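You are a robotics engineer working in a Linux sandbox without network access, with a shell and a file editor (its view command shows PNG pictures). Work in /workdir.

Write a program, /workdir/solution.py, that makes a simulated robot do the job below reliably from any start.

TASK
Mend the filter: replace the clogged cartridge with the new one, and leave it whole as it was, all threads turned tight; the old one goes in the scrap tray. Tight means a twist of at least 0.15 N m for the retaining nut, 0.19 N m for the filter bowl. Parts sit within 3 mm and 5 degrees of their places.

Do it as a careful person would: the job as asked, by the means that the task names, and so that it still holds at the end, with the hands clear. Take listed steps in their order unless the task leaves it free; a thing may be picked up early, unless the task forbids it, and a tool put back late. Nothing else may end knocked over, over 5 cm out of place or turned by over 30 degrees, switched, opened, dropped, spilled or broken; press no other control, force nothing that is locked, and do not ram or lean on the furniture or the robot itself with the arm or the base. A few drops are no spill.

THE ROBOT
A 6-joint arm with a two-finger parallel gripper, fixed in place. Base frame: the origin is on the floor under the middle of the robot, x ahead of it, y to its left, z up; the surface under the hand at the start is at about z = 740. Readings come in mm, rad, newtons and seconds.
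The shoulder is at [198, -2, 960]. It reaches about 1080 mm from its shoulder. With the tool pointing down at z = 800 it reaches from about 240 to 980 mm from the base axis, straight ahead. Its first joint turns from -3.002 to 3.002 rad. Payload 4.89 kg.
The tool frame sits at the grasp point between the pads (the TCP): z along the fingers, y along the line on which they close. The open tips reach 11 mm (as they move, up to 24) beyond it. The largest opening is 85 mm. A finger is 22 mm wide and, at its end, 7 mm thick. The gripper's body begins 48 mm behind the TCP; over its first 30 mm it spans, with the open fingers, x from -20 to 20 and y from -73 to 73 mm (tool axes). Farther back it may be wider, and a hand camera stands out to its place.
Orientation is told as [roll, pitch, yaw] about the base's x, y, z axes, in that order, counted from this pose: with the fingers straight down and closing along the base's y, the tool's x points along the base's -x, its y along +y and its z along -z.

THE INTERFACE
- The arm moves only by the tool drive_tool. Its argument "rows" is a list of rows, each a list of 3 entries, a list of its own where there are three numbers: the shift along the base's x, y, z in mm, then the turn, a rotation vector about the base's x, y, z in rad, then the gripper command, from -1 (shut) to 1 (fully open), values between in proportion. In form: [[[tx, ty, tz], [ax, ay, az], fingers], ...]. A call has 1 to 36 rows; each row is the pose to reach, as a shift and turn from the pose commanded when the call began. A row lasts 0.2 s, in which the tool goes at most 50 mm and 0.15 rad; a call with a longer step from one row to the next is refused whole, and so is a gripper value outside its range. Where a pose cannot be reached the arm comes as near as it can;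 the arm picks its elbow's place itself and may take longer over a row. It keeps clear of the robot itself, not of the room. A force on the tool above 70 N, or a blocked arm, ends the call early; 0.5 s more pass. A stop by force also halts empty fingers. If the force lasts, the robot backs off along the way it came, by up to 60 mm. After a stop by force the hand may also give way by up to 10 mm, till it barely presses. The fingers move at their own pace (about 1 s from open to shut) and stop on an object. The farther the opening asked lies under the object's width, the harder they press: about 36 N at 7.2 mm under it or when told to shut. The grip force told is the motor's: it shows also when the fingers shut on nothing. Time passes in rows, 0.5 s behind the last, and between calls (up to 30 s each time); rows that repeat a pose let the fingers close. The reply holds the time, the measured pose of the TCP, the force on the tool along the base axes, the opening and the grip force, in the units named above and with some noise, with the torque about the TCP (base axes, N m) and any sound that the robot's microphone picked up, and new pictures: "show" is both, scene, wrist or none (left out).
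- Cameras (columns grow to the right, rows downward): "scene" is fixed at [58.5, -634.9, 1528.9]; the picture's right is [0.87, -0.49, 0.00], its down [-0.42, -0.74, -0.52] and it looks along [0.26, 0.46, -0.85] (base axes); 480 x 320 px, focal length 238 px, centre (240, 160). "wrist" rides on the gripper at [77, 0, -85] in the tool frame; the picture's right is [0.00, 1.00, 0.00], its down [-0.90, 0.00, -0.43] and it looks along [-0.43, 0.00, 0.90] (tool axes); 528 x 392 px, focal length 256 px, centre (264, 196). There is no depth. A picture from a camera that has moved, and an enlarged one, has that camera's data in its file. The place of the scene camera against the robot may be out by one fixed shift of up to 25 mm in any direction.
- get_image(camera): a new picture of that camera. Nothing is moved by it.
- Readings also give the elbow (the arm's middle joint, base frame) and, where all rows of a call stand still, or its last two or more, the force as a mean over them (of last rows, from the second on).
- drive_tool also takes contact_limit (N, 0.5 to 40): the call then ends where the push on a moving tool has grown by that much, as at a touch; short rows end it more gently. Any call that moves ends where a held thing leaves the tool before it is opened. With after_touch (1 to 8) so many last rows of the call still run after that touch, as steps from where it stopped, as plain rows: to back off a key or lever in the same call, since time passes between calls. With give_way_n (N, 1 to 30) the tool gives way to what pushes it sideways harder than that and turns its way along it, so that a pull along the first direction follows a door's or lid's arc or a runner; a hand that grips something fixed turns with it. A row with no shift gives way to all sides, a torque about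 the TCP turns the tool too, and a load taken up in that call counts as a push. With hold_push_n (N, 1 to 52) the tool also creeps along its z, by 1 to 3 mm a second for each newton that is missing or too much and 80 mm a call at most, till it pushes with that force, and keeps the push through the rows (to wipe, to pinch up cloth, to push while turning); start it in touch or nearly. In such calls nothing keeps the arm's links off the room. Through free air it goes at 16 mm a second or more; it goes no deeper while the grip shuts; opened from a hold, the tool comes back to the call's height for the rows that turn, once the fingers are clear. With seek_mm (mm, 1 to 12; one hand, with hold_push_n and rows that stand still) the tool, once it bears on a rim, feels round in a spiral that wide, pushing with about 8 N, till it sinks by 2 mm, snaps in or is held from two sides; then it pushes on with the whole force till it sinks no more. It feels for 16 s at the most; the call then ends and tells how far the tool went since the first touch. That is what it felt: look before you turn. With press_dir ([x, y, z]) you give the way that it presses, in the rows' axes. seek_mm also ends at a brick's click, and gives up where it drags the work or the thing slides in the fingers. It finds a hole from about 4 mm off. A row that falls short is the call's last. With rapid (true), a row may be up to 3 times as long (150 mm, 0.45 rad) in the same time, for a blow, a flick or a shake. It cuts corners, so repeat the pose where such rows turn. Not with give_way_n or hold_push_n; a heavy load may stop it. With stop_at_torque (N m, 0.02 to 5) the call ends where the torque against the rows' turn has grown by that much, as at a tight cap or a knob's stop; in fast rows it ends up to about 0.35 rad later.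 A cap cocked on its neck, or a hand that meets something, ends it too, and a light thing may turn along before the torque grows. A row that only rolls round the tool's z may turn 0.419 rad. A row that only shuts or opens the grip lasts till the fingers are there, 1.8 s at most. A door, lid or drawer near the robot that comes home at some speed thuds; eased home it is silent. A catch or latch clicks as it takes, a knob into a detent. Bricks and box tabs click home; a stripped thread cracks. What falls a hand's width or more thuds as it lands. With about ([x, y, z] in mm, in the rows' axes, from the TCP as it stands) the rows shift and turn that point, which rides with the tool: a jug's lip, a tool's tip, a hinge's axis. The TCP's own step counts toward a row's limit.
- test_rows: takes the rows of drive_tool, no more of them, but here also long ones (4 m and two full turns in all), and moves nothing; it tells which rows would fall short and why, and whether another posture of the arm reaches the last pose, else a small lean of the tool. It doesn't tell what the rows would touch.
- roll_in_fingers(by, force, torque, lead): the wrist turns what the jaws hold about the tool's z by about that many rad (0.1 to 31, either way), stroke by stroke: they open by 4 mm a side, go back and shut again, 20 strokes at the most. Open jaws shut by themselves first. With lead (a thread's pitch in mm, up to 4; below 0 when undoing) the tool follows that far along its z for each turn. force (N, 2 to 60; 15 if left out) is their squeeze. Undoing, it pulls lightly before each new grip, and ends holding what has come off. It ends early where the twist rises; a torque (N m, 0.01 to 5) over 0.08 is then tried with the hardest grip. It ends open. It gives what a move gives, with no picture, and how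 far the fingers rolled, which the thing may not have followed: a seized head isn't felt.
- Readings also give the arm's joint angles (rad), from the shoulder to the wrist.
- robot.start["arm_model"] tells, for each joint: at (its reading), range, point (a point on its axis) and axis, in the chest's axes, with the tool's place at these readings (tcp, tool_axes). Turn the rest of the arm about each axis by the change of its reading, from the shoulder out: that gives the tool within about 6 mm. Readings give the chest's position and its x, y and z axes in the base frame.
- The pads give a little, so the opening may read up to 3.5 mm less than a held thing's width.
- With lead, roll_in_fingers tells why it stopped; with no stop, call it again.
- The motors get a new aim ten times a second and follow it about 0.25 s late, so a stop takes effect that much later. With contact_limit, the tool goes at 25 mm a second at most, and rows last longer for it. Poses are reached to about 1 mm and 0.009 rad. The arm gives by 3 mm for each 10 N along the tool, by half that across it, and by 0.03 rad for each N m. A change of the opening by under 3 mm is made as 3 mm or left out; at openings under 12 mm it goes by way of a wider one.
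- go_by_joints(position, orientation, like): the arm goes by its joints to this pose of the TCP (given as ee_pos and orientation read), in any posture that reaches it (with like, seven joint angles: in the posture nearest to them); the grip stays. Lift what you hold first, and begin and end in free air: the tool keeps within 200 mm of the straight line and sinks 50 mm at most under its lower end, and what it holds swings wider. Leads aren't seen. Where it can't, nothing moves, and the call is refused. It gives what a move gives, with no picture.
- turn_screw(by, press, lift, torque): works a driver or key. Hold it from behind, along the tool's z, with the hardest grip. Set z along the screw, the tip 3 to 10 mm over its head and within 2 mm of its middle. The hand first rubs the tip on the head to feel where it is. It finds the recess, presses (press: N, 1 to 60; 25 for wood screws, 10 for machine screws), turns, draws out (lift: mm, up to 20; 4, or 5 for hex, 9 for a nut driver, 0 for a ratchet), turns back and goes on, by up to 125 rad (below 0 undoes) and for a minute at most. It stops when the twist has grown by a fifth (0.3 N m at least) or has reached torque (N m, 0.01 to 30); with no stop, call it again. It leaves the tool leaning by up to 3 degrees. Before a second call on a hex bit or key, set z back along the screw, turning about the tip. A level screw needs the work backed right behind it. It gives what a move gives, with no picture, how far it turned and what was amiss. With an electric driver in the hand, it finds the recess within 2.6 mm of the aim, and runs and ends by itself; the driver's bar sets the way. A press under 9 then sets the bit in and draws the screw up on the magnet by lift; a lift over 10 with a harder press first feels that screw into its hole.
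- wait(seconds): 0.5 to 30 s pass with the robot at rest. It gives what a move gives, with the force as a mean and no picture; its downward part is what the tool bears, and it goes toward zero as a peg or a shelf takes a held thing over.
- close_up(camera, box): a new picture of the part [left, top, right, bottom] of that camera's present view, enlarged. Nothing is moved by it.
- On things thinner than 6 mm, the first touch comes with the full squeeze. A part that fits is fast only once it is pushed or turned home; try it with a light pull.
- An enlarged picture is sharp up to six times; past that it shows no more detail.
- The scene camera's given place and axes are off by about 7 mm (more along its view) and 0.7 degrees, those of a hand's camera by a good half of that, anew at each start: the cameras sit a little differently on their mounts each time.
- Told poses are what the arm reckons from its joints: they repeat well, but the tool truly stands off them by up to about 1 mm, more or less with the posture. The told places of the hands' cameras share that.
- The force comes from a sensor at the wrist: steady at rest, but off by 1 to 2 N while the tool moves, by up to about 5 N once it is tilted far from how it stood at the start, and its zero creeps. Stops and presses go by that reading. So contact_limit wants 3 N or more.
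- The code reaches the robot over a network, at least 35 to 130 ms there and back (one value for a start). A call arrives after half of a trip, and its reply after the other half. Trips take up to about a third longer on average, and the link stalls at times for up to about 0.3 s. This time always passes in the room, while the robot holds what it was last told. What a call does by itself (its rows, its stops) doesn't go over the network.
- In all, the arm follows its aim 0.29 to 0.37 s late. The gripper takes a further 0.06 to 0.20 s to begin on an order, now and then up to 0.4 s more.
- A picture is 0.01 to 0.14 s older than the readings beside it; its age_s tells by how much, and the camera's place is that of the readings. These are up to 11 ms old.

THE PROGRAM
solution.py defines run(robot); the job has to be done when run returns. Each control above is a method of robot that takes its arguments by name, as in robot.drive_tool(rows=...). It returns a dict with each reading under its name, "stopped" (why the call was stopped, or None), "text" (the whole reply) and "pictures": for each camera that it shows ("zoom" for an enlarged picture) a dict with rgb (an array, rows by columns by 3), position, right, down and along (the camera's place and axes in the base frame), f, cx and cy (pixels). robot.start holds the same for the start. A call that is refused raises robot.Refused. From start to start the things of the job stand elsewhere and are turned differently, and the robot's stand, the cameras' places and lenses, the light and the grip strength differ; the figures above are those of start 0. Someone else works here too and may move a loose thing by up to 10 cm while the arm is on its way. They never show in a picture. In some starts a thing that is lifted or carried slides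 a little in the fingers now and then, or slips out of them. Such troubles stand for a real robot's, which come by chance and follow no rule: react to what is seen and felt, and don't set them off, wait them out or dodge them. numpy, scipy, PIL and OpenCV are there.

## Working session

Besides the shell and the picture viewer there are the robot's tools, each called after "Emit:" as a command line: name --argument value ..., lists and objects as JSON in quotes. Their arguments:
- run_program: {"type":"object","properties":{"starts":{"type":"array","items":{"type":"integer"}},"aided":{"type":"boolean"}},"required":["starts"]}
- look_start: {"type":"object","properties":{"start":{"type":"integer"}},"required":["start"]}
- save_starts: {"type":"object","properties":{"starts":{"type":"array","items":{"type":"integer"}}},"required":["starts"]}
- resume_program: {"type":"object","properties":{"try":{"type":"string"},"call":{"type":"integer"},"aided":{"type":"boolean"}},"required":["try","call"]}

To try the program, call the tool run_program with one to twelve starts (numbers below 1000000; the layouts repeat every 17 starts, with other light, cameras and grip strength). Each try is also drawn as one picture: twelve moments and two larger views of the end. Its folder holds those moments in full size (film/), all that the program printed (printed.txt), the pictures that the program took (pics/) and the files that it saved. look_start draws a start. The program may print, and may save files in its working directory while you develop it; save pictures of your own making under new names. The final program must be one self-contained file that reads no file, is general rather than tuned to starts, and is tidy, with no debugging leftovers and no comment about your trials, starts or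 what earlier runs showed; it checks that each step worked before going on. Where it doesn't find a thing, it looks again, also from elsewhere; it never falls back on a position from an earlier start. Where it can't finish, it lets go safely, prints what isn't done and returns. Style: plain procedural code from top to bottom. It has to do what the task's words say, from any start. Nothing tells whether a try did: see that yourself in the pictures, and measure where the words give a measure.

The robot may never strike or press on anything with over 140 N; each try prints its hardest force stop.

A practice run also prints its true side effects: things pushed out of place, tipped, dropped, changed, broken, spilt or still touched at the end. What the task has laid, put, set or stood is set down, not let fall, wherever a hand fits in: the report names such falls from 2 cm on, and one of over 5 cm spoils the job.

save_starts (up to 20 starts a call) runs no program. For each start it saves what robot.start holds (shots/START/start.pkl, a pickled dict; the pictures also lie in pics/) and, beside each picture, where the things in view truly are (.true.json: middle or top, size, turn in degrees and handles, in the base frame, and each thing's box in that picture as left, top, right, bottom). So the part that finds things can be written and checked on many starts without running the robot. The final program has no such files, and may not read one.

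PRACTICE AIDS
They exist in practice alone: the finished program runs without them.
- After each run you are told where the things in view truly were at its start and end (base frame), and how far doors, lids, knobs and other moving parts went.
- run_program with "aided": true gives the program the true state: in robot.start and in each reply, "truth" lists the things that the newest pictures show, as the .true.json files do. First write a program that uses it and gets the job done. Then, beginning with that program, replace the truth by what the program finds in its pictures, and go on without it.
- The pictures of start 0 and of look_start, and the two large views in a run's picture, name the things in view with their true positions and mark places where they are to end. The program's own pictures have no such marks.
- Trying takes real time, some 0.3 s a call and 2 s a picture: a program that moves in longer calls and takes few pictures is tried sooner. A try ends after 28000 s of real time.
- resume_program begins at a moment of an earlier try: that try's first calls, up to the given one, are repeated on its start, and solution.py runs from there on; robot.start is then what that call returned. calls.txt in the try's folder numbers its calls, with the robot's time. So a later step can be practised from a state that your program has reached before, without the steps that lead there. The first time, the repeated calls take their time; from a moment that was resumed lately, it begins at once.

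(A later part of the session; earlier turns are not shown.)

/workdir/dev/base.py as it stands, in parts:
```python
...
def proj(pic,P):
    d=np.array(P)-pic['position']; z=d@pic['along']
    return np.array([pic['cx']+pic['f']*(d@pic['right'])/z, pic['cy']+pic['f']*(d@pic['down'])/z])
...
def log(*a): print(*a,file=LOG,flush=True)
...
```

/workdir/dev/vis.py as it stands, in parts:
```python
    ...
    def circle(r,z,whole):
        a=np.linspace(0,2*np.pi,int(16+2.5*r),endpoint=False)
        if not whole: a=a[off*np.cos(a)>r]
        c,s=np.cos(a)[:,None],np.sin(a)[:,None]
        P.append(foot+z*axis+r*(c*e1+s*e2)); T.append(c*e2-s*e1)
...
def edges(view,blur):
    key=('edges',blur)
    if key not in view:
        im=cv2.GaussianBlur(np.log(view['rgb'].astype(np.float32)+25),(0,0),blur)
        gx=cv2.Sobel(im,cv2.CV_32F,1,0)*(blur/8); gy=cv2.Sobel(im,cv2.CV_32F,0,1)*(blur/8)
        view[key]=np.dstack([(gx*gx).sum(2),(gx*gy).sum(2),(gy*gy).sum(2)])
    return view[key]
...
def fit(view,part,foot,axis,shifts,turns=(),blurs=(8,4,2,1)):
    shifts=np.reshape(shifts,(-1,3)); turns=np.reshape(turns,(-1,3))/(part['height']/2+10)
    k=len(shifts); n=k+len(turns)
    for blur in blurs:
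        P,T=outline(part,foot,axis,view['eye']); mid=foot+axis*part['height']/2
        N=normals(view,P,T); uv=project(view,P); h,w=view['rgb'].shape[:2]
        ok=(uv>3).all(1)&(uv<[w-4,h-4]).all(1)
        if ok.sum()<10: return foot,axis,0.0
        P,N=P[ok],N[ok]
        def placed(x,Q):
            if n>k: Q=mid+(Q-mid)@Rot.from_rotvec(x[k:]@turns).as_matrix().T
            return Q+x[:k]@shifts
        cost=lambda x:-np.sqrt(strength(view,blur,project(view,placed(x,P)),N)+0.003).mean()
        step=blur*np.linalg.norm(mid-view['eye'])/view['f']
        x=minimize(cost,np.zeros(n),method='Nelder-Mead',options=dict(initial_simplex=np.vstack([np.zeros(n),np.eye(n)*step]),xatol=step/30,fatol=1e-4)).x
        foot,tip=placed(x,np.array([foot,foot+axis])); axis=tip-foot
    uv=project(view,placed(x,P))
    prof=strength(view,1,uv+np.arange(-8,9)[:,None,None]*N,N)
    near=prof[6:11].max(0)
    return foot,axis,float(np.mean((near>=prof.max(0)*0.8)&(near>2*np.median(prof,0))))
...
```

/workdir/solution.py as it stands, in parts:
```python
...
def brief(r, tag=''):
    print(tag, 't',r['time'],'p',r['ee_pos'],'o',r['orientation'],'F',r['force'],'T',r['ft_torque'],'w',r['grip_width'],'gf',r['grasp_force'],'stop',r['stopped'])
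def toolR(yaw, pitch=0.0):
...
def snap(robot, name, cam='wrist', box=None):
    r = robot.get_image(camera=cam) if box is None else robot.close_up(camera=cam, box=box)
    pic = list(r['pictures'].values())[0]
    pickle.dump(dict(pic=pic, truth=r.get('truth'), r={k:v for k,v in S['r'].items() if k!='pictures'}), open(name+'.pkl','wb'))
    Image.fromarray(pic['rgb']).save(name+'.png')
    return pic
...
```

```bash
mkdir -p /workdir/dev/src; cd /workdir/dev; cat > eye.py <<'E'
import cv2
import numpy as np
from scipy.ndimage import map_coordinates
from scipy.optimize import least_squares, minimize
from scipy.spatial.transform import Rotation

UP = np.array([0.0, 0.0, 1.0])
CARTRIDGE = dict(height=34, width=26.5, grip=38, seat=67, mark=17, drums=[(13.3, 0, 34)], rims=[(8.4, 0), (8.4, 34)])
PARTS = {
    "guard": dict(height=92, width=51, grip=75, seat=50, mark=46, drums=[(25.5, 0, 92)], rims=[(23.5, 0), (7.5, 92)]),
    "bowl": dict(height=100, width=44, grip=73, seat=50, mark=94, drums=[(22, 0, 87), (5.4, 87, 97)], rims=[(3, 100)]),
    "nut": dict(height=17, width=22.7, grip=26.5, seat=112, mark=10, drums=[(6.5, 0, 4), (11.3, 4, 17)], rims=[(3.1, 0), (3.1, 17)]),
    "baffle": dict(height=11.3, width=25, grip=28.5, seat=101, mark=6, drums=[(16.5, 0, 2.7), (12.5, 2.7, 11.3)], rims=[(3.3, 0), (3.3, 11.3)]),
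    "old": CARTRIDGE, "new": CARTRIDGE}
world = dict(fix=np.zeros(6), gain=np.ones(3), table=740.0)

def unit(v):
    return v / np.linalg.norm(v, axis=-1, keepdims=True)

def view_of(picture, fix):
    axes = np.array([picture["right"], picture["down"], picture["along"]], float).T
    return dict(rgb=picture["rgb"], eye=picture["position"] + axes @ fix[:3],
                axes=axes @ Rotation.from_rotvec(fix[3:]).as_matrix(),
                f=picture["f"], centre=np.array([picture["cx"], picture["cy"]]) - 0.5)

def project(view, points):
    local = (points - view["eye"]) @ view["axes"]
    return view["centre"] + view["f"] * local[..., :2] / np.maximum(local[..., 2:], 1)

def unproject(view, pixels, z):
    flat = (np.asarray(pixels, float) - view["centre"]) / view["f"]
    rays = np.insert(flat, 2, 1.0, axis=-1) @ view["axes"].T
    return view["eye"] + rays * (z - view["eye"][2]) / np.minimum(rays[..., 2:], -1e-3)

def sample(image, pixels):
    at = [pixels[..., 1].ravel(), pixels[..., 0].ravel()]
    return map_coordinates(image, at, order=1).reshape(pixels.shape[:-1])

def outline(part, foot, axis, eye):
    toward = eye - foot
    high = toward @ axis
    off = max(np.linalg.norm(toward - high * axis), 1e-6)
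    front = unit(toward - high * axis + [1e-6, 2e-6, 3e-6])
    frame = np.array([front, np.cross(axis, front), axis])
    points, tangents = [], []
    for r, z in part["rims"] + [(r, z) for r, *ends in part["drums"] for z in ends]:
        for a in np.linspace(0, 2 * np.pi, int(16 + 2.5 * r), endpoint=False):
            points.append([r * np.cos(a), r * np.sin(a), z])
            tangents.append([-np.sin(a), np.cos(a), 0])
    for r, low, top in part["drums"]:
        if off > r:
            for z in np.arange(low + 1.5, top - 1, 3):
                for a in np.arccos(r / off) * np.array([-1, 1]):
                    points.append([r * np.cos(a), r * np.sin(a), z])
                    tangents.append([0, 0, 1])
    points, tangents = np.array(points), np.array(tangents)
    sight = points[:, None] + unit([off, 0, high] - points)[:, None] * np.geomspace(0.7, 90, 24)[:, None]
    radius = np.hypot(sight[..., 0], sight[..., 1])
    seen = np.ones(len(points), bool)
    for r, low, top in part["drums"]:
        seen &= ~((radius < r - 0.1) & (sight[..., 2] > low + 0.1) & (sight[..., 2] < top - 0.1)).any(1)
    return foot + points[seen] @ frame, tangents[seen] @ frame

def edge_strength(view, blur, pixels, normals):
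    if blur not in view:
        image = cv2.GaussianBlur(np.log(view["rgb"].astype(np.float32) + 25), (0, 0), blur) * blur / 8
        dx, dy = cv2.Sobel(image, cv2.CV_32F, 1, 0), cv2.Sobel(image, cv2.CV_32F, 0, 1)
        view[blur] = [(dx * dx).sum(2), (dx * dy).sum(2), (dy * dy).sum(2)]
    xx, xy, yy = (sample(image, pixels) for image in view[blur])
    nx, ny = normals.T
    return np.sqrt(np.maximum(xx * nx * nx + 2 * xy * nx * ny + yy * ny * ny, 0))

def fit(view, part, foot, axis, shifts, turns=(), blurs=(8, 4, 2, 1), keep=None):
    shifts = np.reshape(shifts, (-1, 3))
    turns = np.reshape(turns, (-1, 3)) / (part["height"] / 2 + 10)
    count = len(shifts) + len(turns)
    for blur in blurs:
        middle = foot + axis * part["height"] / 2
        points, tangents = outline(part, foot, axis, view["eye"])
        pixels = project(view, points)
        inside = (pixels > 3).all(1) & (pixels < np.array(view["rgb"].shape[1::-1]) - 4).all(1)
        if keep: inside &= keep(points)
        if inside.sum() < 15:
            return foot, axis, 0.0
        normals = unit(project(view, points + 0.1 * tangents) - pixels)[inside, ::-1] * [1, -1]
        points = points[inside]

        def moved(x, points):
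            turn = Rotation.from_rotvec(x[len(shifts):] @ turns).as_matrix()
            return middle + (points - middle) @ turn.T + x[:len(shifts)] @ shifts

        def cost(x):
            return -np.sqrt(edge_strength(view, blur, project(view, moved(x, points)), normals) + 0.003).mean()

        step = blur * np.linalg.norm(middle - view["eye"]) / view["f"]
        simplex = np.vstack([np.zeros(count), step * np.eye(count)])
        best = minimize(cost, simplex[0], method="Nelder-Mead",
                        options=dict(initial_simplex=simplex, xatol=step / 30, fatol=1e-4)).x
        foot, tip = moved(best, np.array([foot, foot + axis]))
        axis = tip - foot
    across = project(view, moved(best, points)) + np.arange(-8, 9)[:, None, None] * normals
    profile = edge_strength(view, 1, across, normals)
    peak = profile[6:11].max(0)
    return foot, axis, np.mean((peak >= 0.8 * profile.max(0)) & (peak > 2 * np.median(profile, 0)))
E
cat > util.py <<'E'
import pickle, numpy as np, cv2
from PIL import Image
np.set_printoptions(precision=2,suppress=True,linewidth=170)
def load(f): return pickle.load(open(f,'rb'))
def sheet(ims,out='/tmp/m.png',cols=4,scale=0.8):
    ims=[np.dstack([i]*3) if i.ndim==2 else i for i in ims]
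    ims=[np.pad(i[:392,:528],((0,max(0,392-i.shape[0])),(0,max(0,528-i.shape[1])),(0,0))) for i in ims]
    while len(ims)%cols: ims.append(ims[0]*0)
    M=np.vstack([np.hstack(ims[r:r+cols]) for r in range(0,len(ims),cols)])
    Image.fromarray(M).resize((int(M.shape[1]*scale),int(M.shape[0]*scale)),Image.LANCZOS).save(out)
def draw(E,view,part,foot,axis,im=None,col=(0,255,0)):
    im=view['rgb'].copy() if im is None else im
    for u,v in E.project(view,E.outline(part,foot,axis,view['eye'])[0]):
        if abs(u)<5000 and abs(v)<5000: cv2.circle(im,(int(round(u)),int(round(v))),1,col,-1)
    return im
E
cat > t_on.py <<'E'
import eye as E
from eye import *
from util import *
FIX=load('fix010.pkl')
N={'guard':'bowl_guard','bowl':'filter_bowl','nut':'retaining_nut','baffle':'baffle','old':'clogged_cartridge'}
for s in (0,1,2,3,5,6):
    fix,F=FIX[s]
    for k,n in N.items():
        try: d=load(f'../runs/010_start{s}/{n}_on_z.pkl')
        except: continue
        v=view_of(d['pic'],fix); out=''
        for k2 in N:
            p=PARTS[k2]; seat=np.array([F[0],F[1],740+p['seat']])
            f,a,q=fit(v,p,seat,UP,[UP],blurs=(4,2,1))
            out+=f' {k2} {f[2]-seat[2]:5.1f} {q:.2f}'+('*' if k==k2 else ' ')
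        p=PARTS[k];seat=np.array([F[0],F[1],740+p['seat']]); f,a,q=fit(v,p,seat,UP,np.eye(3)[:2])
        print(s,out,'| xy',(f-seat)[:2],round(q,2))
E
python3 t_on.py
```

```text
0  guard  -0.1 0.95* bowl  -0.0 0.45  nut   3.2 0.25  baffle  20.0 0.17  old  11.5 0.18  | xy [0.16 0.14] 0.97
0  guard   0.5 0.29  bowl  -0.6 0.77* nut   2.8 0.43  baffle   0.3 0.36  old   0.0 0.31  | xy [-0.02  0.02] 0.66
0  guard  -0.1 0.21  bowl   4.5 0.26  nut  -1.0 0.45* baffle  -0.7 0.42  old  -4.5 0.31  | xy [1.18 1.01] 0.47
1  guard  -0.2 0.96* bowl  -0.4 0.50  nut   3.2 0.27  baffle   3.3 0.25  old  12.0 0.16  | xy [0.11 0.31] 0.95
1  guard   1.1 0.28  bowl   0.5 0.64* nut  -0.5 0.54  baffle   0.6 0.38  old  -4.6 0.32  | xy [-0.03 -0.32] 0.66
1  guard  -6.9 0.24  bowl  -7.7 0.17  nut  -0.6 0.82* baffle  -0.4 0.63  old   0.2 0.38  | xy [-0.09  0.35] 0.83
1  guard  -1.4 0.17  bowl -20.0 0.24  nut   0.4 0.23  baffle  -0.1 0.81* old   0.7 0.43  | xy [0.03 0.05] 0.82
1  guard   1.7 0.25  bowl  -0.2 0.26  nut  -7.4 0.41  baffle  -9.0 0.34  old   0.9 0.85* | xy [-0.54 -0.14] 0.91
2  guard  -0.0 0.96* bowl  -0.3 0.42  nut   2.4 0.23  baffle   9.0 0.22  old   4.8 0.24  | xy [-0.1   0.11] 0.96
2  guard   0.6 0.28  bowl   0.2 0.69* nut   3.5 0.40  baffle   1.0 0.42  old   0.8 0.30  | xy [ 0.16 -0.34] 0.67
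2  guard  -6.2 0.24  bowl   1.0 0.22  nut  -0.0 0.76* baffle   1.0 0.55  old   2.1 0.36  | xy [0.05 0.  ] 0.74
2  guard  -0.5 0.20  bowl  -2.0 0.20  nut   2.4 0.23  baffle   0.4 0.86* old   0.9 0.40  | xy [ 0.03 -0.2 ] 0.84
2  guard  -1.3 0.21  bowl   0.3 0.18  nut  -7.1 0.38  baffle  -8.8 0.32  old   0.6 0.89* | xy [ 0.02 -0.27] 0.91
3  guard   0.3 0.95* bowl   0.2 0.47  nut   3.4 0.24  baffle  -6.0 0.21  old   2.7 0.19  | xy [ 0.13 -0.01] 0.96
3  guard  -0.0 0.32  bowl  -0.6 0.81* nut   2.9 0.35  baffle   0.1 0.34  old   0.1 0.30  | xy [0.15 0.2 ] 0.8
3  guard   0.7 0.17  bowl  -0.8 0.15  nut  -1.3 0.65* baffle  -0.7 0.59  old  -4.8 0.35  | xy [1.44 0.22] 0.62
5  guard   0.5 0.96* bowl   0.6 0.49  nut   3.8 0.26  baffle   1.7 0.27  old   4.4 0.22  | xy [0.2 0. ] 0.94
5  guard   0.7 0.26  bowl   0.0 0.65* nut   2.1 0.38  baffle   0.9 0.40  old   0.3 0.26  | xy [ 0.21 -0.01] 0.64
5  guard  -6.6 0.28  bowl   0.8 0.24  nut  -0.4 0.82* baffle   0.2 0.62  old   0.0 0.34  | xy [-0.23 -0.02] 0.82
5  guard   0.3 0.20  bowl  -9.1 0.23  nut   1.6 0.23  baffle   0.2 0.85* old   0.5 0.43  | xy [0.13 0.16] 0.84
5  guard  -8.4 0.23  bowl   0.4 0.29  nut  -7.7 0.40  baffle  -4.6 0.31  old   0.1 0.90* | xy [0.05 0.34] 0.85
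6  guard  -0.0 0.93* bowl   0.0 0.50  nut   4.5 0.25  baffle  -1.8 0.22  old  16.0 0.20  | xy [-0.23  0.06] 0.92
6  guard   0.3 0.33  bowl  -0.5 0.75* nut   0.1 0.39  baffle   0.5 0.47  old   0.1 0.34  | xy [0.12 0.1 ] 0.65
6  guard   0.0 0.00  bowl   0.0 0.00  nut   0.0 0.00* baffle   0.0 0.00  old   0.0 0.00  | xy [0. 0.] 0.0
```

```bash
cd /workdir/dev; cat > t_hand.py <<'E'
import eye as E
from eye import *
from util import *
import time
FIX=load('fix010.pkl')
N={'guard':'bowl_guard','bowl':'filter_bowl','nut':'retaining_nut','baffle':'baffle','old':'clogged_cartridge','new':'cartridge'}
ims=[]
for s in (0,3):
    fix,F=FIX[s]
    d=load(f'../runs/010_start{s}/retaining_nut_on_z.pkl'); v=view_of(d['pic'],fix); ims.append(draw(E,v,PARTS['nut'],np.array([F[0],F[1],852]),UP))
for s in (1,2,5):
    fix,F=FIX[s]
    for k,n in N.items():
      for pre in ('','r_'):
        out=''
        for h in ('h0','h1','h2'):
          try: d=load(f'../runs/010_start{s}/{pre}{n}_{h}_z.pkl')
          except: continue
          v=view_of(d['pic'],fix); r=d['r']; R=Rotation.from_euler('xyz',r['orientation']).as_matrix()@np.diag([-1.,1,-1]); P=np.array(r['ee_pos'])
          p=PARTS[k]; foot=P+R[:,2]*p['grip']
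          keep=lambda q:(abs((q-P)@R[:,1])<p['width']/2-2)|((q-P)@R[:,2]>26)
          f,a,q=fit(v,p,foot,-R[:,2],[R[:,0],R[:,2]],[R[:,1]],keep=keep)
          m=(f+a*p['height']/2-(foot-R[:,2]*p['height']/2))@R
          out+=f' | x{m[0]:5.1f} z{m[2]:5.1f} t{np.degrees(a@R[:,0]):5.1f} q{q:.2f}'
          if h=='h1' and s==2 : ims.append(draw(E,v,p,f,a))
        if out: print(s,f'{pre+k:9}',out)
sheet(ims)
E
python3 t_hand.py
```

```text
1 guard      | x -0.7 z  1.7 t  0.9 q0.65 | x -7.9 z  5.3 t  4.6 q0.53 | x -8.2 z  5.4 t  4.6 q0.53
1 r_guard    | x -7.3 z  4.3 t  3.9 q0.57 | x-10.3 z  6.0 t  4.8 q0.53 | x -1.2 z  0.8 t  0.6 q0.59
1 bowl       | x -0.5 z  0.2 t -1.6 q0.37 | x -2.9 z -3.0 t -3.5 q0.36 | x  2.5 z 15.4 t -0.2 q0.45
1 r_bowl     | x  0.7 z  0.4 t -1.0 q0.52 | x  0.7 z  0.2 t -0.8 q0.47 | x -2.7 z  2.6 t -0.2 q0.40
1 nut        | x -3.0 z  4.4 t  2.6 q0.94 | x -4.1 z  5.3 t  3.9 q0.72 | x -3.9 z  5.5 t  4.2 q0.71
1 r_nut      | x -3.6 z  4.1 t  3.3 q0.79 | x -3.7 z  4.4 t  4.1 q0.79 | x -4.0 z  4.3 t  3.6 q0.74
1 baffle     | x -2.6 z  3.5 t  2.4 q0.69 | x -2.7 z  4.1 t  3.3 q0.77 | x -3.2 z  4.3 t  3.6 q0.76
1 r_baffle   | x -2.7 z  4.1 t  2.9 q0.63 | x -3.0 z  3.9 t  5.8 q0.77 | x -2.5 z  3.7 t  2.5 q0.64
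1 old        | x  0.3 z  0.4 t  0.3 q0.67 | x  0.9 z  0.1 t  1.8 q0.72 | x  0.6 z  0.1 t  1.7 q0.74
1 r_new      | x -1.1 z  2.3 t  0.5 q0.70 | x -8.8 z 15.9 t -5.1 q0.50 | x  0.1 z  0.2 t  0.5 q0.70
2 guard      | x -0.8 z  1.0 t  0.5 q0.72 | x -1.9 z  1.6 t  0.9 q0.64 | x -1.3 z  1.5 t  0.8 q0.61
2 r_guard    | x -1.8 z  1.7 t  0.9 q0.73
2 bowl       | x  1.5 z  2.2 t -0.1 q0.44 | x -5.6 z  7.4 t  1.0 q0.46 | x  1.6 z -2.4 t  5.5 q0.44
2 r_bowl     | x -3.7 z  3.8 t -0.8 q0.49 | x -3.4 z  2.9 t -0.5 q0.67 | x -1.6 z  2.3 t -0.4 q0.65
2 nut        | x -3.7 z  6.1 t  4.0 q0.80 | x -3.4 z  5.3 t  4.3 q0.85 | x -3.6 z  5.6 t  5.2 q0.78
2 r_nut      | x -3.0 z  3.7 t  4.2 q0.83 | x -3.7 z  4.3 t  3.0 q0.76 | x -2.6 z  3.1 t  2.5 q0.80
2 baffle     | x -2.4 z  4.2 t  4.4 q0.70 | x -2.5 z  3.8 t  5.5 q0.75 | x -2.1 z  4.1 t  4.4 q0.85
2 r_baffle   | x -2.7 z  4.4 t  3.6 q0.74 | x -3.2 z  5.5 t  5.7 q0.63 | x -2.8 z  4.5 t  3.3 q0.68
2 old        | x -1.0 z  1.5 t  0.4 q0.64 | x -0.8 z  1.1 t  0.8 q0.77 | x -0.1 z  0.7 t  1.7 q0.74
2 r_new      | x -6.9 z 11.3 t -3.3 q0.54 | x -0.9 z  0.7 t  0.7 q0.72 | x -1.4 z  1.4 t  0.1 q0.63
5 guard      | x  0.2 z -0.3 t -0.4 q0.83 | x -1.8 z  0.8 t  0.4 q0.81 | x -0.2 z  0.1 t -0.1 q0.85
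5 bowl       | x -3.7 z  4.5 t  1.4 q0.62 | x -3.4 z  5.2 t -0.3 q0.47 | x -1.8 z  4.1 t  0.1 q0.57
5 nut        | x -2.9 z  6.2 t  4.2 q0.82 | x -3.9 z  6.7 t  3.2 q0.88 | x -3.9 z  7.2 t  4.1 q0.75
5 baffle     | x -2.2 z  3.0 t  1.6 q0.61 | x -3.0 z  4.1 t  4.5 q0.76 | x -2.8 z  3.6 t  4.5 q0.79
5 old        | x  0.0 z -0.1 t  1.6 q0.77 | x -0.2 z  0.5 t  1.5 q0.86 | x -0.1 z -0.1 t  1.4 q0.70
5 r_new      | x  0.0 z  0.2 t  1.3 q0.68 | x -0.3 z -0.4 t  1.2 q0.69 | x -9.2 z 16.5 t -5.5 q0.49
```

View /tmp/m.png

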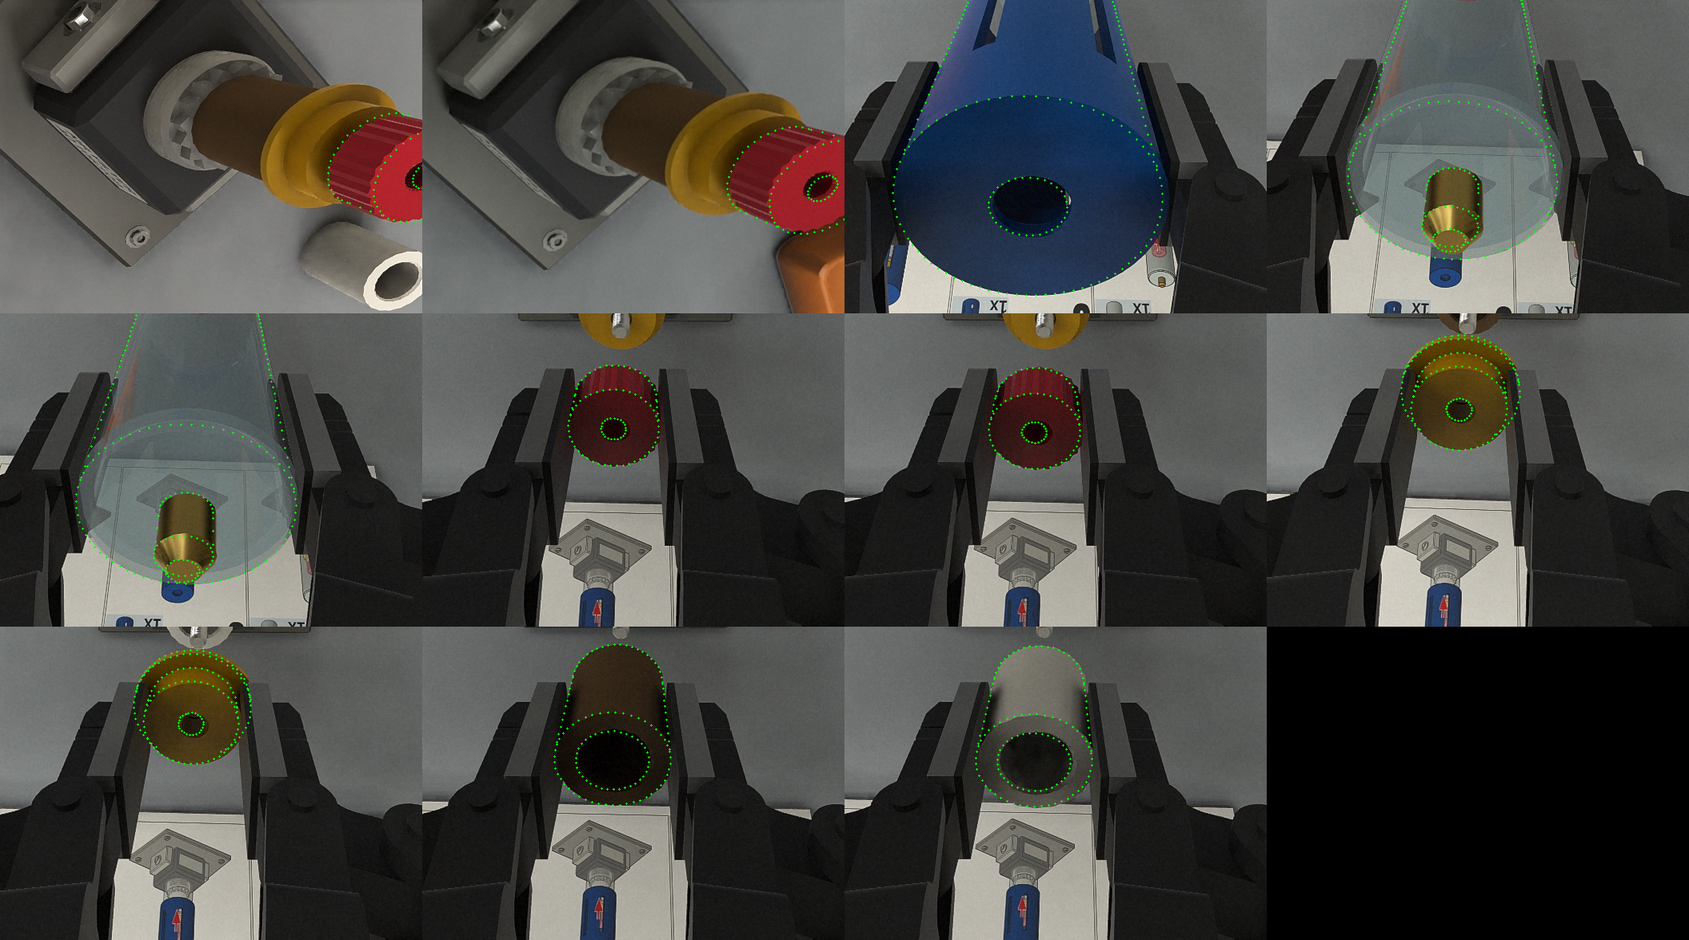

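```bash
cd /workdir/dev; cat > t_near.py <<'E'
import eye as E
from eye import *
from util import *
import time
FIX=load('fix010.pkl')
N={'guard':'bowl_guard','bowl':'filter_bowl','nut':'retaining_nut','baffle':'baffle','new':'cartridge'}
ims=[]
for s in (1,2,5):
    fix,F=FIX[s]
    for k,n in N.items():
        try: d=load(f'../runs/010_start{s}/r_{n}_near_z.pkl')
        except: continue
        t=[t for t in d['truth'] if t['name']==n.replace('_',' ') and 'centre' in t]
        if not t: continue
        t=t[0]; v=view_of(d['pic'],fix); p=PARTS[k]
        foot=np.array([*t['centre'][:2],740.])
        t0=time.time(); f,a,q=fit(v,p,foot+[2,2,0],UP,np.eye(3)[:2],blurs=(16,8,4,2,1)); t1=time.time()-t0
        f2,a2,q2=fit(v,p,foot+[2,2,p['height']],-UP,np.eye(3)[:2],blurs=(16,8,4,2,1))
        print(s,k,f-foot,round(q,2),'inv',round(q2,2),t['tilt'],round(t1,2))
        if k=='bowl': ims+= [v['rgb'],draw(E,v,p,f,a)]
d=load('../runs/010_start1/filter_bowl_h1_z.pkl'); ims.append(d['pic']['rgb'])
d=load('../runs/010_start1/filter_bowl_on_z.pkl'); ims.append(d['pic']['rgb'])
sheet(ims,cols=3,scale=1.2)
E
python3 t_near.py
```

```text
1 guard [0.75 0.42 0.  ] 0.95 inv 0.7 0 0.27
1 bowl [ 0.42 -0.45  0.  ] 0.76 inv 0.54 0 0.23
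1 nut [ 0.66 -0.    0.  ] 0.86 inv 0.5 0 0.22
1 baffle [-0.12 -0.01  0.  ] 0.92 inv 0.45 0 0.18
1 new [0.12 0.31 0.  ] 0.95 inv 0.96 0 0.18
2 guard [ 0.52 -0.43  0.  ] 0.8 inv 0.6 0 0.29
2 bowl [ 0.27 -0.99  0.  ] 0.71 inv 0.55 0 0.27
2 nut [ 0.82 -0.12  0.  ] 0.88 inv 0.51 0 0.19
2 baffle [0.27 0.08 0.  ] 0.9 inv 0.45 0 0.19
2 new [0.52 0.05 0.  ] 0.95 inv 0.96 0 0.23
5 baffle [0.1  0.62 0.  ] 0.9 inv 0.49 0 0.26
5 new [ 0.37 -0.03  0.  ] 0.95 inv 0.94 0 0.25
```

View /tmp/m.png

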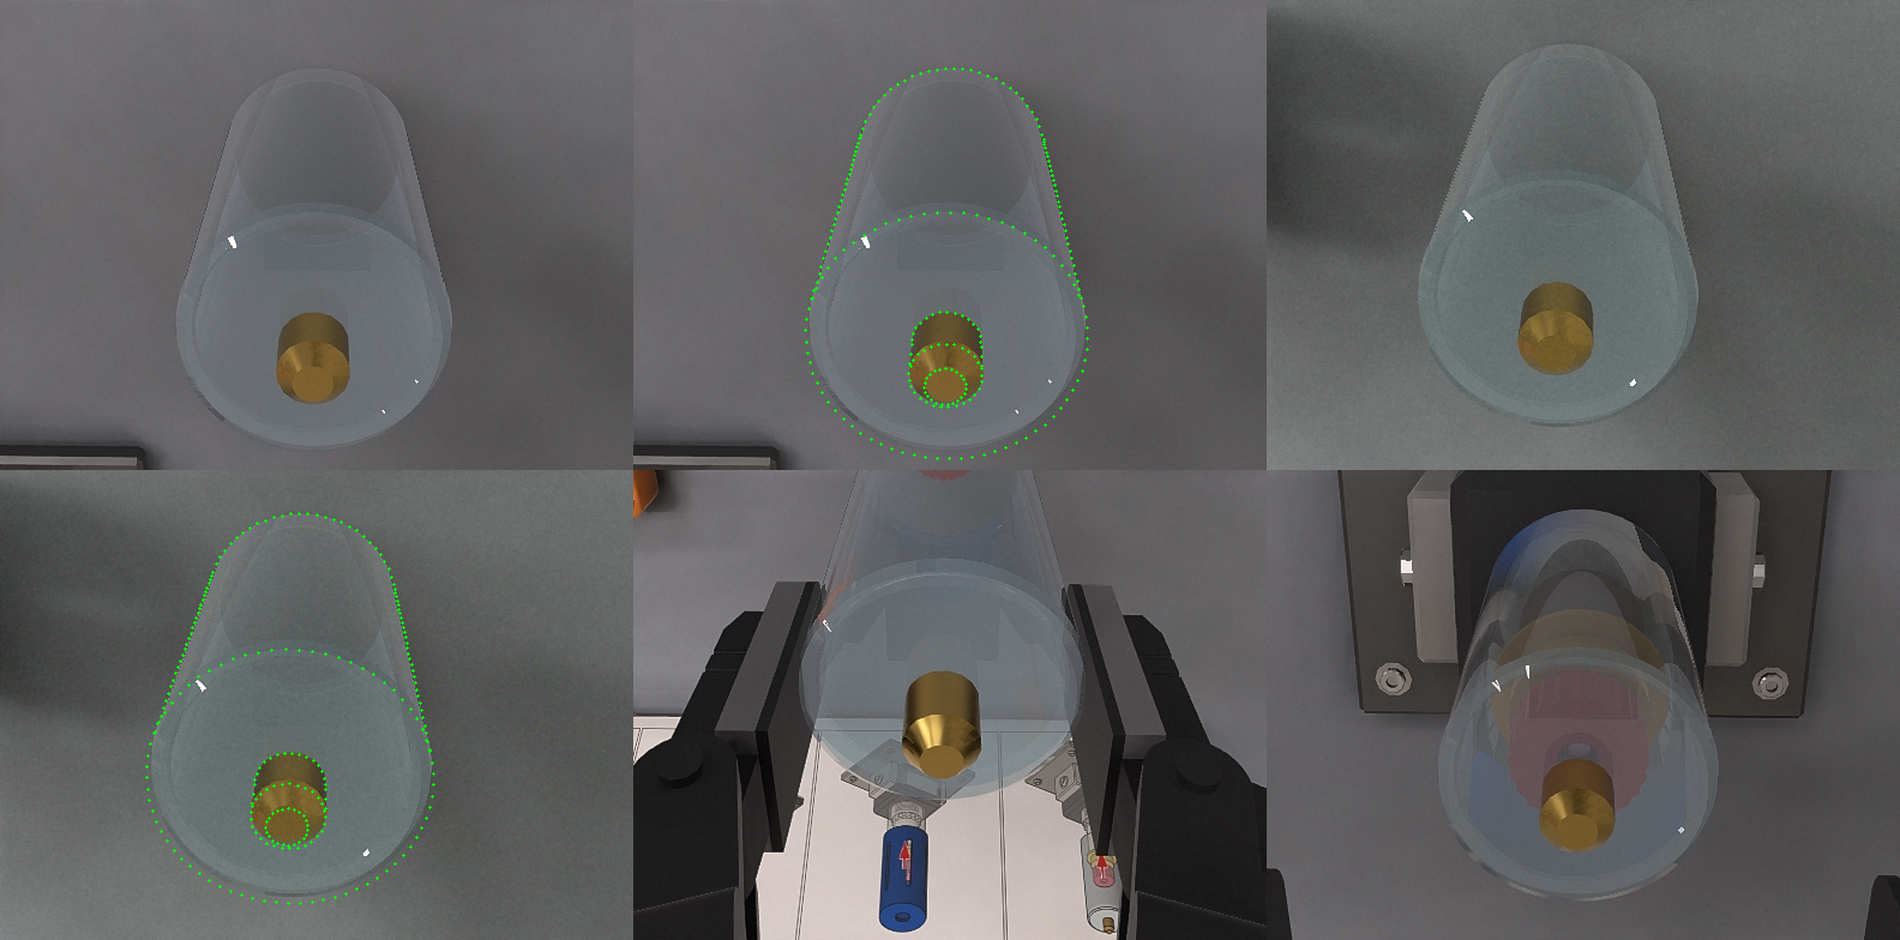

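```bash
cd /workdir/dev; cat > t_bowl.py <<'E'
import eye as E
from eye import *
from util import *
FIX=load('fix010.pkl')
V=[]
for s in (0,1,2,3,5,6):
    fix,F=FIX[s]
    V.append((view_of(load(f'../runs/010_start{s}/filter_bowl_on_z.pkl')['pic'],fix),F))
def prof(r,z):
    out=[]
    for v,F in V:
        a=np.linspace(0,6.28,80); P=F+np.c_[r*np.cos(a),r*np.sin(a),z+0*a]; T=np.c_[-np.sin(a),np.cos(a),0*a]
        uv=project(v,P); n=unit(project(v,P+.1*T)-uv)[:,::-1]*[1,-1]
        out.append(np.sqrt(edge_strength(v,1,uv,n)+.003).mean())
    return np.mean(out)
for rs,zs in (((18,23),(78,90)),((4.5,6),(85,91)),((4.5,6),(93,99)),((2,4),(98,102))):
    G=[(prof(r,z),r,z) for r in np.arange(*rs,0.2) for z in np.arange(*zs,0.5)]
    print(np.array(sorted(G)[::-1][:4]).round(2).tolist())
E
python3 t_bowl.py
cat > t_plain.py <<'E'
import eye as E
from eye import *
from util import *
FIX=load('fix010.pkl')
ims=[]
for s in (0,1,2,3,5,6):
  for n in ('survey0',):
    fix,F=FIX[s]
    v=view_of(load(f'../runs/010_start{s}/{n}.pkl')['pic'],fix)
    g=np.stack(np.meshgrid(np.arange(-250,251,10),np.arange(-250,251,10),[0]),-1).reshape(-1,3)+[F[0],F[1],740]
    uv=project(v,g); uv=uv[(uv>0).all(1)&(uv<[527,230]).all(1)].astype(int)
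    grey=np.median(v['rgb'][uv[:,1],uv[:,0]],0); print(s,grey)
    L=np.log(cv2.GaussianBlur(v['rgb'].astype(np.float32),(0,0),1.2)+5)-np.log(grey+5).astype(np.float32)
    warm=L[...,0]-L[...,2]; light=L.mean(2); green=L[...,1]-light
    grad=np.hypot(cv2.Sobel(light,cv2.CV_32F,1,0),cv2.Sobel(light,cv2.CV_32F,0,1))/8
    plain=(abs(warm)<0.07)&(abs(green)<0.03)&(abs(light+0.1)<0.45)&(grad<0.02)
    ims+=[v['rgb'],np.clip(128+warm*600,0,255).astype(np.uint8),plain.astype(np.uint8)*255]
sheet(ims,cols=6,scale=0.6)
E
python3 t_plain.py
```

```text
[[0.25, 22.0, 84.0], [0.24, 22.0, 83.5], [0.23, 22.0, 84.5], [0.23, 21.8, 84.0]]
[[0.3, 5.5, 88.0], [0.29, 5.3, 87.5], [0.29, 5.7, 88.5], [0.28, 5.5, 87.5]]
[[0.34, 5.3, 96.5], [0.34, 5.5, 96.5], [0.33, 5.5, 97.0], [0.32, 5.3, 97.0]]
[[0.27, 3.0, 100.0], [0.25, 2.8, 100.0], [0.25, 3.0, 99.5], [0.24, 3.2, 100.0]]
0 [114. 114. 114.]
1 [109. 104. 109.]
2 [106. 107. 108.]
3 [116. 117. 117.]
5 [111. 123. 134.]
6 [107. 108. 108.]
```

View /tmp/m.png

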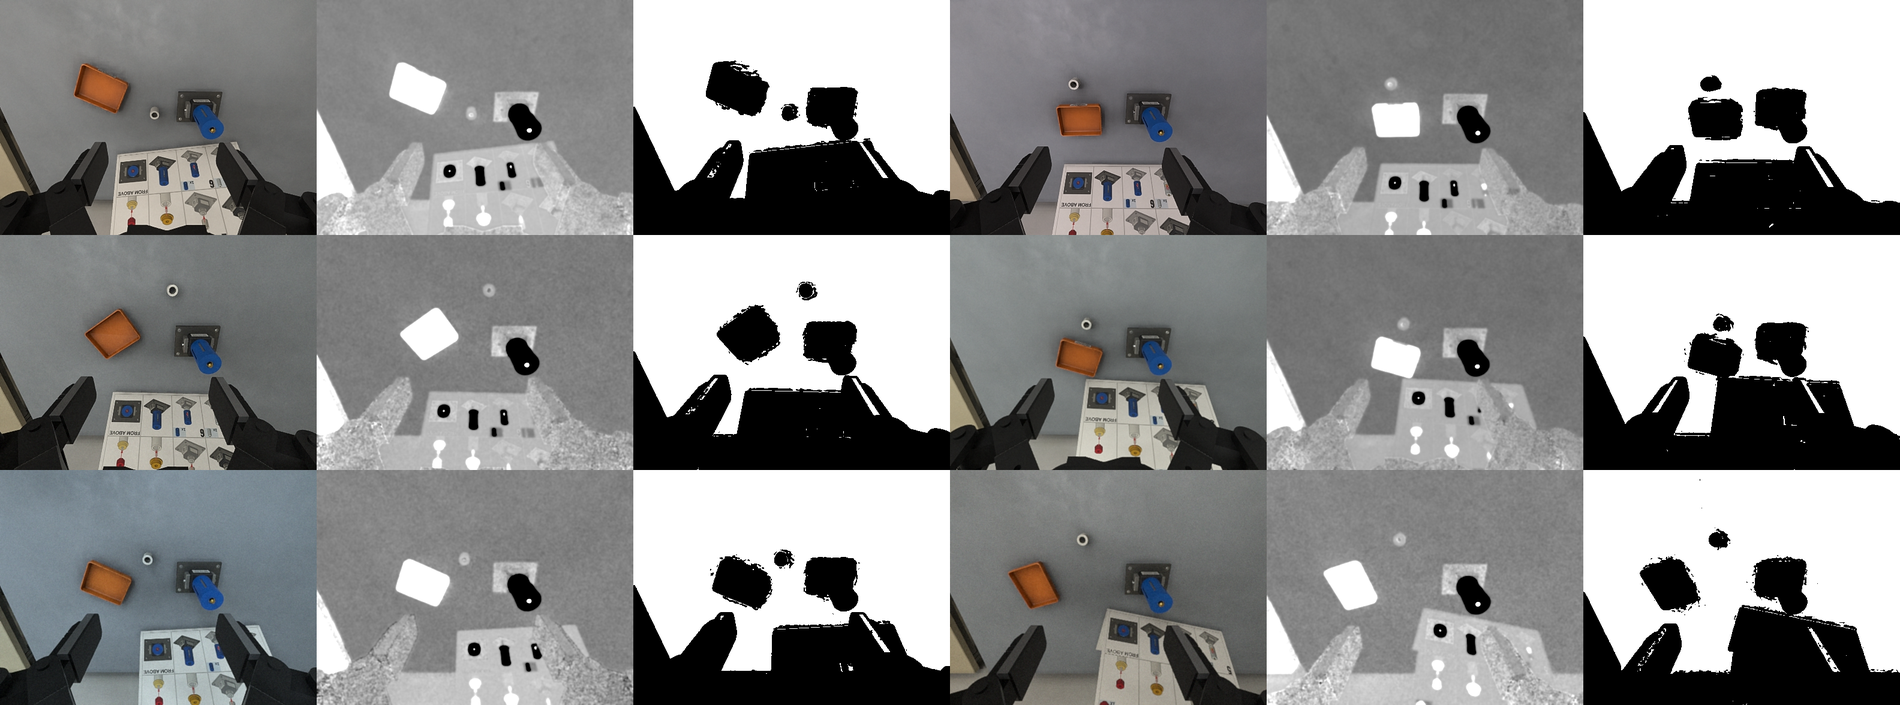

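```bash
cd /workdir/dev; cat > src/main.py <<'E'
"""Mends the air filter: strips it down, swaps the cartridge and builds it up again.

Lengths are in mm and angles in rad. A tool pose is [x, y, z, yaw, tilt]. Every part is round, so
its pose is its foot and its axis. Heights on the filter are counted from the table top.
"""
import cv2
import numpy as np
from scipy.ndimage import distance_transform_edt, map_coordinates
from scipy.optimize import least_squares, minimize
from scipy.spatial.transform import Rotation

UP = np.array([0.0, 0.0, 1.0])
FINGERS_DOWN = np.diag([-1.0, 1.0, -1.0])
ROUGH_TABLE = 740.0
SURVEY_HEIGHT = 360.0
TIP_REACH = 23.2
CELL, MAP_REACH = 5.0, 480.0

# drums: (radius, from, to) along the axis; rims: (radius, height) of holes and other sharp circles;
# mark: height of the coloured spot; seat: height of the foot on the filter; grip: TCP above the foot;
# thread: how far the part screws down; tight: the twist to check for, and the twist to end with.
CARTRIDGE = dict(height=34, radius=13.3, width=26.5, mark=17, seat=67, grip=38, thread=0,
                 drums=[(13.3, 0, 34)], rims=[(8.4, 0), (8.4, 34)])
PARTS = {
    "guard": dict(height=92, radius=25.5, width=51, mark=46, seat=50, grip=75, thread=0,
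                  drums=[(25.5, 0, 92)], rims=[(23.5, 0), (7.5, 92)]),
    "bowl": dict(height=100, radius=22, width=44, mark=94, seat=50, grip=73, thread=5, pitch=2, tight=(0.33, 0.45),
                 drums=[(22, 0, 84), (5.4, 88, 96.5)], rims=[(3, 100)]),
    "nut": dict(height=17, radius=11.3, width=22.7, mark=10, seat=112, grip=26.5, thread=6, pitch=1, tight=(0.22, 0.33),
                drums=[(6.5, 0, 4), (11.3, 4, 17)], rims=[(3.1, 0), (3.1, 17)]),
    "baffle": dict(height=11.3, radius=16.5, width=25, mark=6, seat=101, grip=28.5, thread=0,
                   drums=[(16.5, 0, 2.7), (12.5, 2.7, 11.3)], rims=[(3.3, 0), (3.3, 11.3)]),
    "old cartridge": CARTRIDGE,
    "new cartridge": CARTRIDGE,
}
STUD_TOP, BOWL_TOP = 123, 150

# Hue (degrees) and its tolerance, range of saturation, range of brightness relative to the table.
COLOURS = {
    "guard": (215, 22, 0.5, 1, 0.15, 9),
    "bowl": (43, 15, 0.35, 1, 0.4, 9),
    "nut": (357, 14, 0.45, 1, 0.3, 9),
    "baffle": (42, 12, 0.55, 1, 0.4, 9),
    "old cartridge": (26, 16, 0.33, 0.75, 0.2, 0.95),
    "new cartridge": (45, 40, 0.05, 0.3, 0.95, 9),
    "tray": (21, 10, 0.6, 1, 0.75, 9),
}

arm = {}
world = {}


class Trouble(Exception):
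    """A step did not work."""


# ---------------------------------------------------------------- geometry

def unit(vectors):
    return vectors / np.linalg.norm(vectors, axis=-1, keepdims=True)


def heading(angle):
    return np.array([np.cos(angle), np.sin(angle), 0.0])


def bearing(point):
    return np.arctan2(point[1], point[0])


def wrapped(angle, near=0.0):
    return near + (angle - near + np.pi) % (2 * np.pi) - np.pi


def apart(points, other):
    """Distance seen from above."""
    return np.linalg.norm(np.asarray(points)[..., :2] - np.asarray(other)[..., :2], axis=-1)


def above(point, height):
    """The point that lies this high over the table, straight over or under the given one."""
    return np.array([point[0], point[1], world["table"] + height])


def tool_axes(yaw, tilt):
    return Rotation.from_euler("yz", [tilt, yaw]).as_matrix() @ FINGERS_DOWN


def middle_of(name):
    foot, axis = world["loose"][name]
    return foot + axis * PARTS[name]["height"] / 2


# ---------------------------------------------------------------- moving the arm

def measured():
    """The tool's pose and axes as they were last read."""
    roll, tilt, yaw = arm["reading"]["orientation"]
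    pose = np.array([*arm["reading"]["ee_pos"], wrapped(yaw, arm["pose"][3]), tilt])
    return pose, Rotation.from_euler("xyz", [roll, tilt, yaw]).as_matrix() @ FINGERS_DOWN


def send(steps, **limits):
    """Runs one call of (shift, turn) rows and returns why it stopped, if it did."""
    fingers = float(np.clip(arm["opening"] / 42.5 - 1, -1, 1))
    rows = [[list(map(float, shift)), list(map(float, turn)), fingers] for shift, turn in steps]
    arm["reading"] = arm["robot"].drive_tool(rows=rows, **limits)
    return arm["reading"]["stopped"]


def move(place=None, yaw=None, tilt=None, step=35.0, turn=0.13, **limits):
    """Drives the tool along a straight line. Returns whether one of the limits ended the move."""
    start = arm["pose"]
    goal = np.array([*(start[:3] if place is None else place),
                     start[3] if yaw is None else yaw, start[4] if tilt is None else tilt])
    count = int(max(np.linalg.norm((goal - start)[:3]) / step, np.abs(goal - start)[3:].sum() / turn)) + 1
    poses = [*np.linspace(start, goal, count + 1)[1:], goal, goal]
    while poses:
        batch, poses = poses[:24], poses[24:]
        stopped = send([(pose[:3] - arm["pose"][:3], Rotation.from_matrix(tool_axes(*pose[3:]) @ arm["axes"].T).as_rotvec())
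                        for pose in batch], **limits)
        arm["pose"], arm["axes"] = batch[-1], tool_axes(*batch[-1][3:])
        if stopped and "row's line" in stopped:
            way = unit((goal - start)[:3] + 1e-9)
            arm["pose"] = np.array([*(start[:3] + way * (way @ (measured()[0] - start)[:3])), *goal[3:]])
        elif stopped:
            arm["pose"] = batch[len(batch) // 2]
            arm["pose"], arm["axes"] = measured()
        name = arm["holds"]
        if name and (arm["reading"]["grip_width"] < arm["width"] - 9 or "left the tool" in (stopped or "")):
            arm["holds"] = None
            world["lost at"] = measured()[0][:3]
            raise Trouble(f"the {name} slipped out of the fingers")
        if stopped and not limits:
            raise Trouble(f"the arm was stopped ({stopped})")
        if stopped:
            return True
    return False


def settle():
    """Takes up the last tenths of a millimetre between the tool and its aim."""
    aim = arm["pose"]
    for _ in range(4):
        pose, axes = measured()
        if apart(pose, aim) < 0.25 and abs(pose[2] - aim[2]) < 0.5 and np.abs(axes - tool_axes(*aim[3:])).max() < 0.006:
            return
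        arm["pose"], arm["axes"] = pose, axes
        move(aim[:3], *aim[3:])


def set_fingers(opening):
    arm["opening"] = opening
    send([(np.zeros(3), np.zeros(3))] * 3)


def close_on(name, width, hang):
    """Grips a part whose lowest point is `hang` under the TCP."""
    set_fingers(0)
    if abs(arm["reading"]["grip_width"] - width) > 3.5:
        set_fingers(width + 20)
        raise Trouble(f"the fingers did not close on the {name}")
    arm.update(holds=name, width=arm["reading"]["grip_width"], hang=hang)


def let_go(gap=16):
    arm["holds"] = None
    set_fingers(arm["width"] + gap)


def feel_down(height, force=4, step=2):
    """Lowers the TCP toward this height over the table. Returns the height of a touch, or None."""
    if move(above(arm["pose"], height), step=step, contact_limit=force):
        return arm["pose"][2] - world["table"]
    return None


def safe_height():
    """The TCP height at which the fingers, and what they hold, pass over the filter and the parts."""
    top = BOWL_TOP if "bowl" in world["fitted"] else STUD_TOP + 6
    return top + 14 + max(arm["hang"] if arm["holds"] else 0, 26)


def rise(height=None):
    height = safe_height() if height is None else height
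    if arm["pose"][2] < world["table"] + height - 1:
        move(above(arm["pose"], height), step=15 if arm["holds"] else 35)


def travel(point, yaw=None, height=None):
    """Goes up, across and down to stand over a point with the fingers down."""
    height = safe_height() if height is None else height
    rise(max(height, safe_height()))
    level = arm["pose"][2] - world["table"]
    move(above(point, level), bearing(point) if yaw is None else yaw, 0.0, step=25 if arm["holds"] else 40)
    if level > height + 1:
        move(above(point, height))


# ---------------------------------------------------------------- pictures

def view_of(picture, correction):
    """A picture with its camera put right by a shift and a turn in the camera's own axes."""
    axes = np.array([picture["right"], picture["down"], picture["along"]], float).T
    return dict(rgb=picture["rgb"], picture=picture, eye=picture["position"] + axes @ correction[:3],
                axes=axes @ Rotation.from_rotvec(correction[3:]).as_matrix(),
                f=picture["f"], centre=np.array([picture["cx"], picture["cy"]]) - 0.5)


def project(view, points):
    local = (points - view["eye"]) @ view["axes"]
    return view["centre"] + view["f"] * local[..., :2] / np.maximum(local[..., 2:], 1)


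def unproject(view, pixels, height):
    flat = (np.asarray(pixels, float) - view["centre"]) / view["f"]
    rays = np.insert(flat, 2, 1.0, axis=-1) @ view["axes"].T
    return view["eye"] + rays * (world["table"] + height - view["eye"][2]) / np.minimum(rays[..., 2:], -1e-3)


def sample(image, pixels):
    at = [pixels[..., 1].ravel(), pixels[..., 0].ravel()]
    return map_coordinates(image.astype(np.float32, copy=False), at, order=1).reshape(pixels.shape[:-1])


def look():
    return view_of(arm["robot"].get_image(camera="wrist")["pictures"]["wrist"], world["correction"])


def look_closely(point, radius):
    """An enlarged picture of what lies within a radius of a point."""
    pose, axes = measured()
    lens = arm["lens"]
    view = dict(lens, eye=pose[:3] + axes @ lens["eye"], axes=axes @ lens["axes"])
    view["eye"] = view["eye"] + view["axes"] @ world["correction"][:3]
    size = np.array(lens["rgb"].shape[1::-1])
    half = size / size[1] * np.clip(view["f"] * radius / ((point - view["eye"]) @ view["axes"][:, 2]), 34, size[1] / 2)
    centre = np.clip(project(view, point), half, size - half)
    box = [int(round(edge)) for edge in (*(centre - half), *(centre + half))]
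    return view_of(arm["robot"].close_up(camera="wrist", box=box)["pictures"]["zoom"], world["correction"])


def colour_mask(view, name):
    if "hsv" not in view:
        smooth = cv2.GaussianBlur(view["rgb"].astype(np.float32), (0, 0), 0.7)
        view["hsv"] = cv2.split(cv2.cvtColor(smooth / np.float32(world["grey"]), cv2.COLOR_RGB2HSV))
    hue, saturation, value = view["hsv"]
    middle, spread, pale, vivid, dark, bright = COLOURS[name]
    return ((np.abs((hue - middle + 180) % 360 - 180) < spread) & (saturation > pale) & (saturation <= vivid)
            & (value > dark) & (value < bright))


def blobs(view, name):
    """The convex outlines of the patches of a thing's colour, each with its middle and area in pixels."""
    mask = cv2.morphologyEx(colour_mask(view, name).astype(np.uint8), cv2.MORPH_CLOSE, np.ones((3, 3), np.uint8))
    hulls = [cv2.convexHull(c).astype(np.float32) for c in cv2.findContours(mask, cv2.RETR_EXTERNAL, cv2.CHAIN_APPROX_SIMPLE)[0]]
    return [(hull, *middle_and_area(hull)) for hull in hulls if cv2.contourArea(hull) > 4]


def middle_and_area(hull):
    moments = cv2.moments(hull)
    return np.array([moments["m10"], moments["m01"]]) / max(moments["m00"], 1e-6), moments["m00"]


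def outline(part, foot, axis, eye):
    """Points and tangents along those edges of a part that can be seen from the eye."""
    high = (eye - foot) @ axis
    across = eye - foot - high * axis + [1e-6, 2e-6, 3e-6]
    off = np.linalg.norm(across)
    frame = np.array([across / off, np.cross(axis, across / off), axis])
    points, tangents = [], []
    for radius, z in part["rims"] + [(radius, z) for radius, *ends in part["drums"] for z in ends]:
        for angle in np.linspace(0, 2 * np.pi, int(16 + 2.5 * radius), endpoint=False):
            points.append(radius * heading(angle) + z * UP)
            tangents.append(heading(angle + np.pi / 2))
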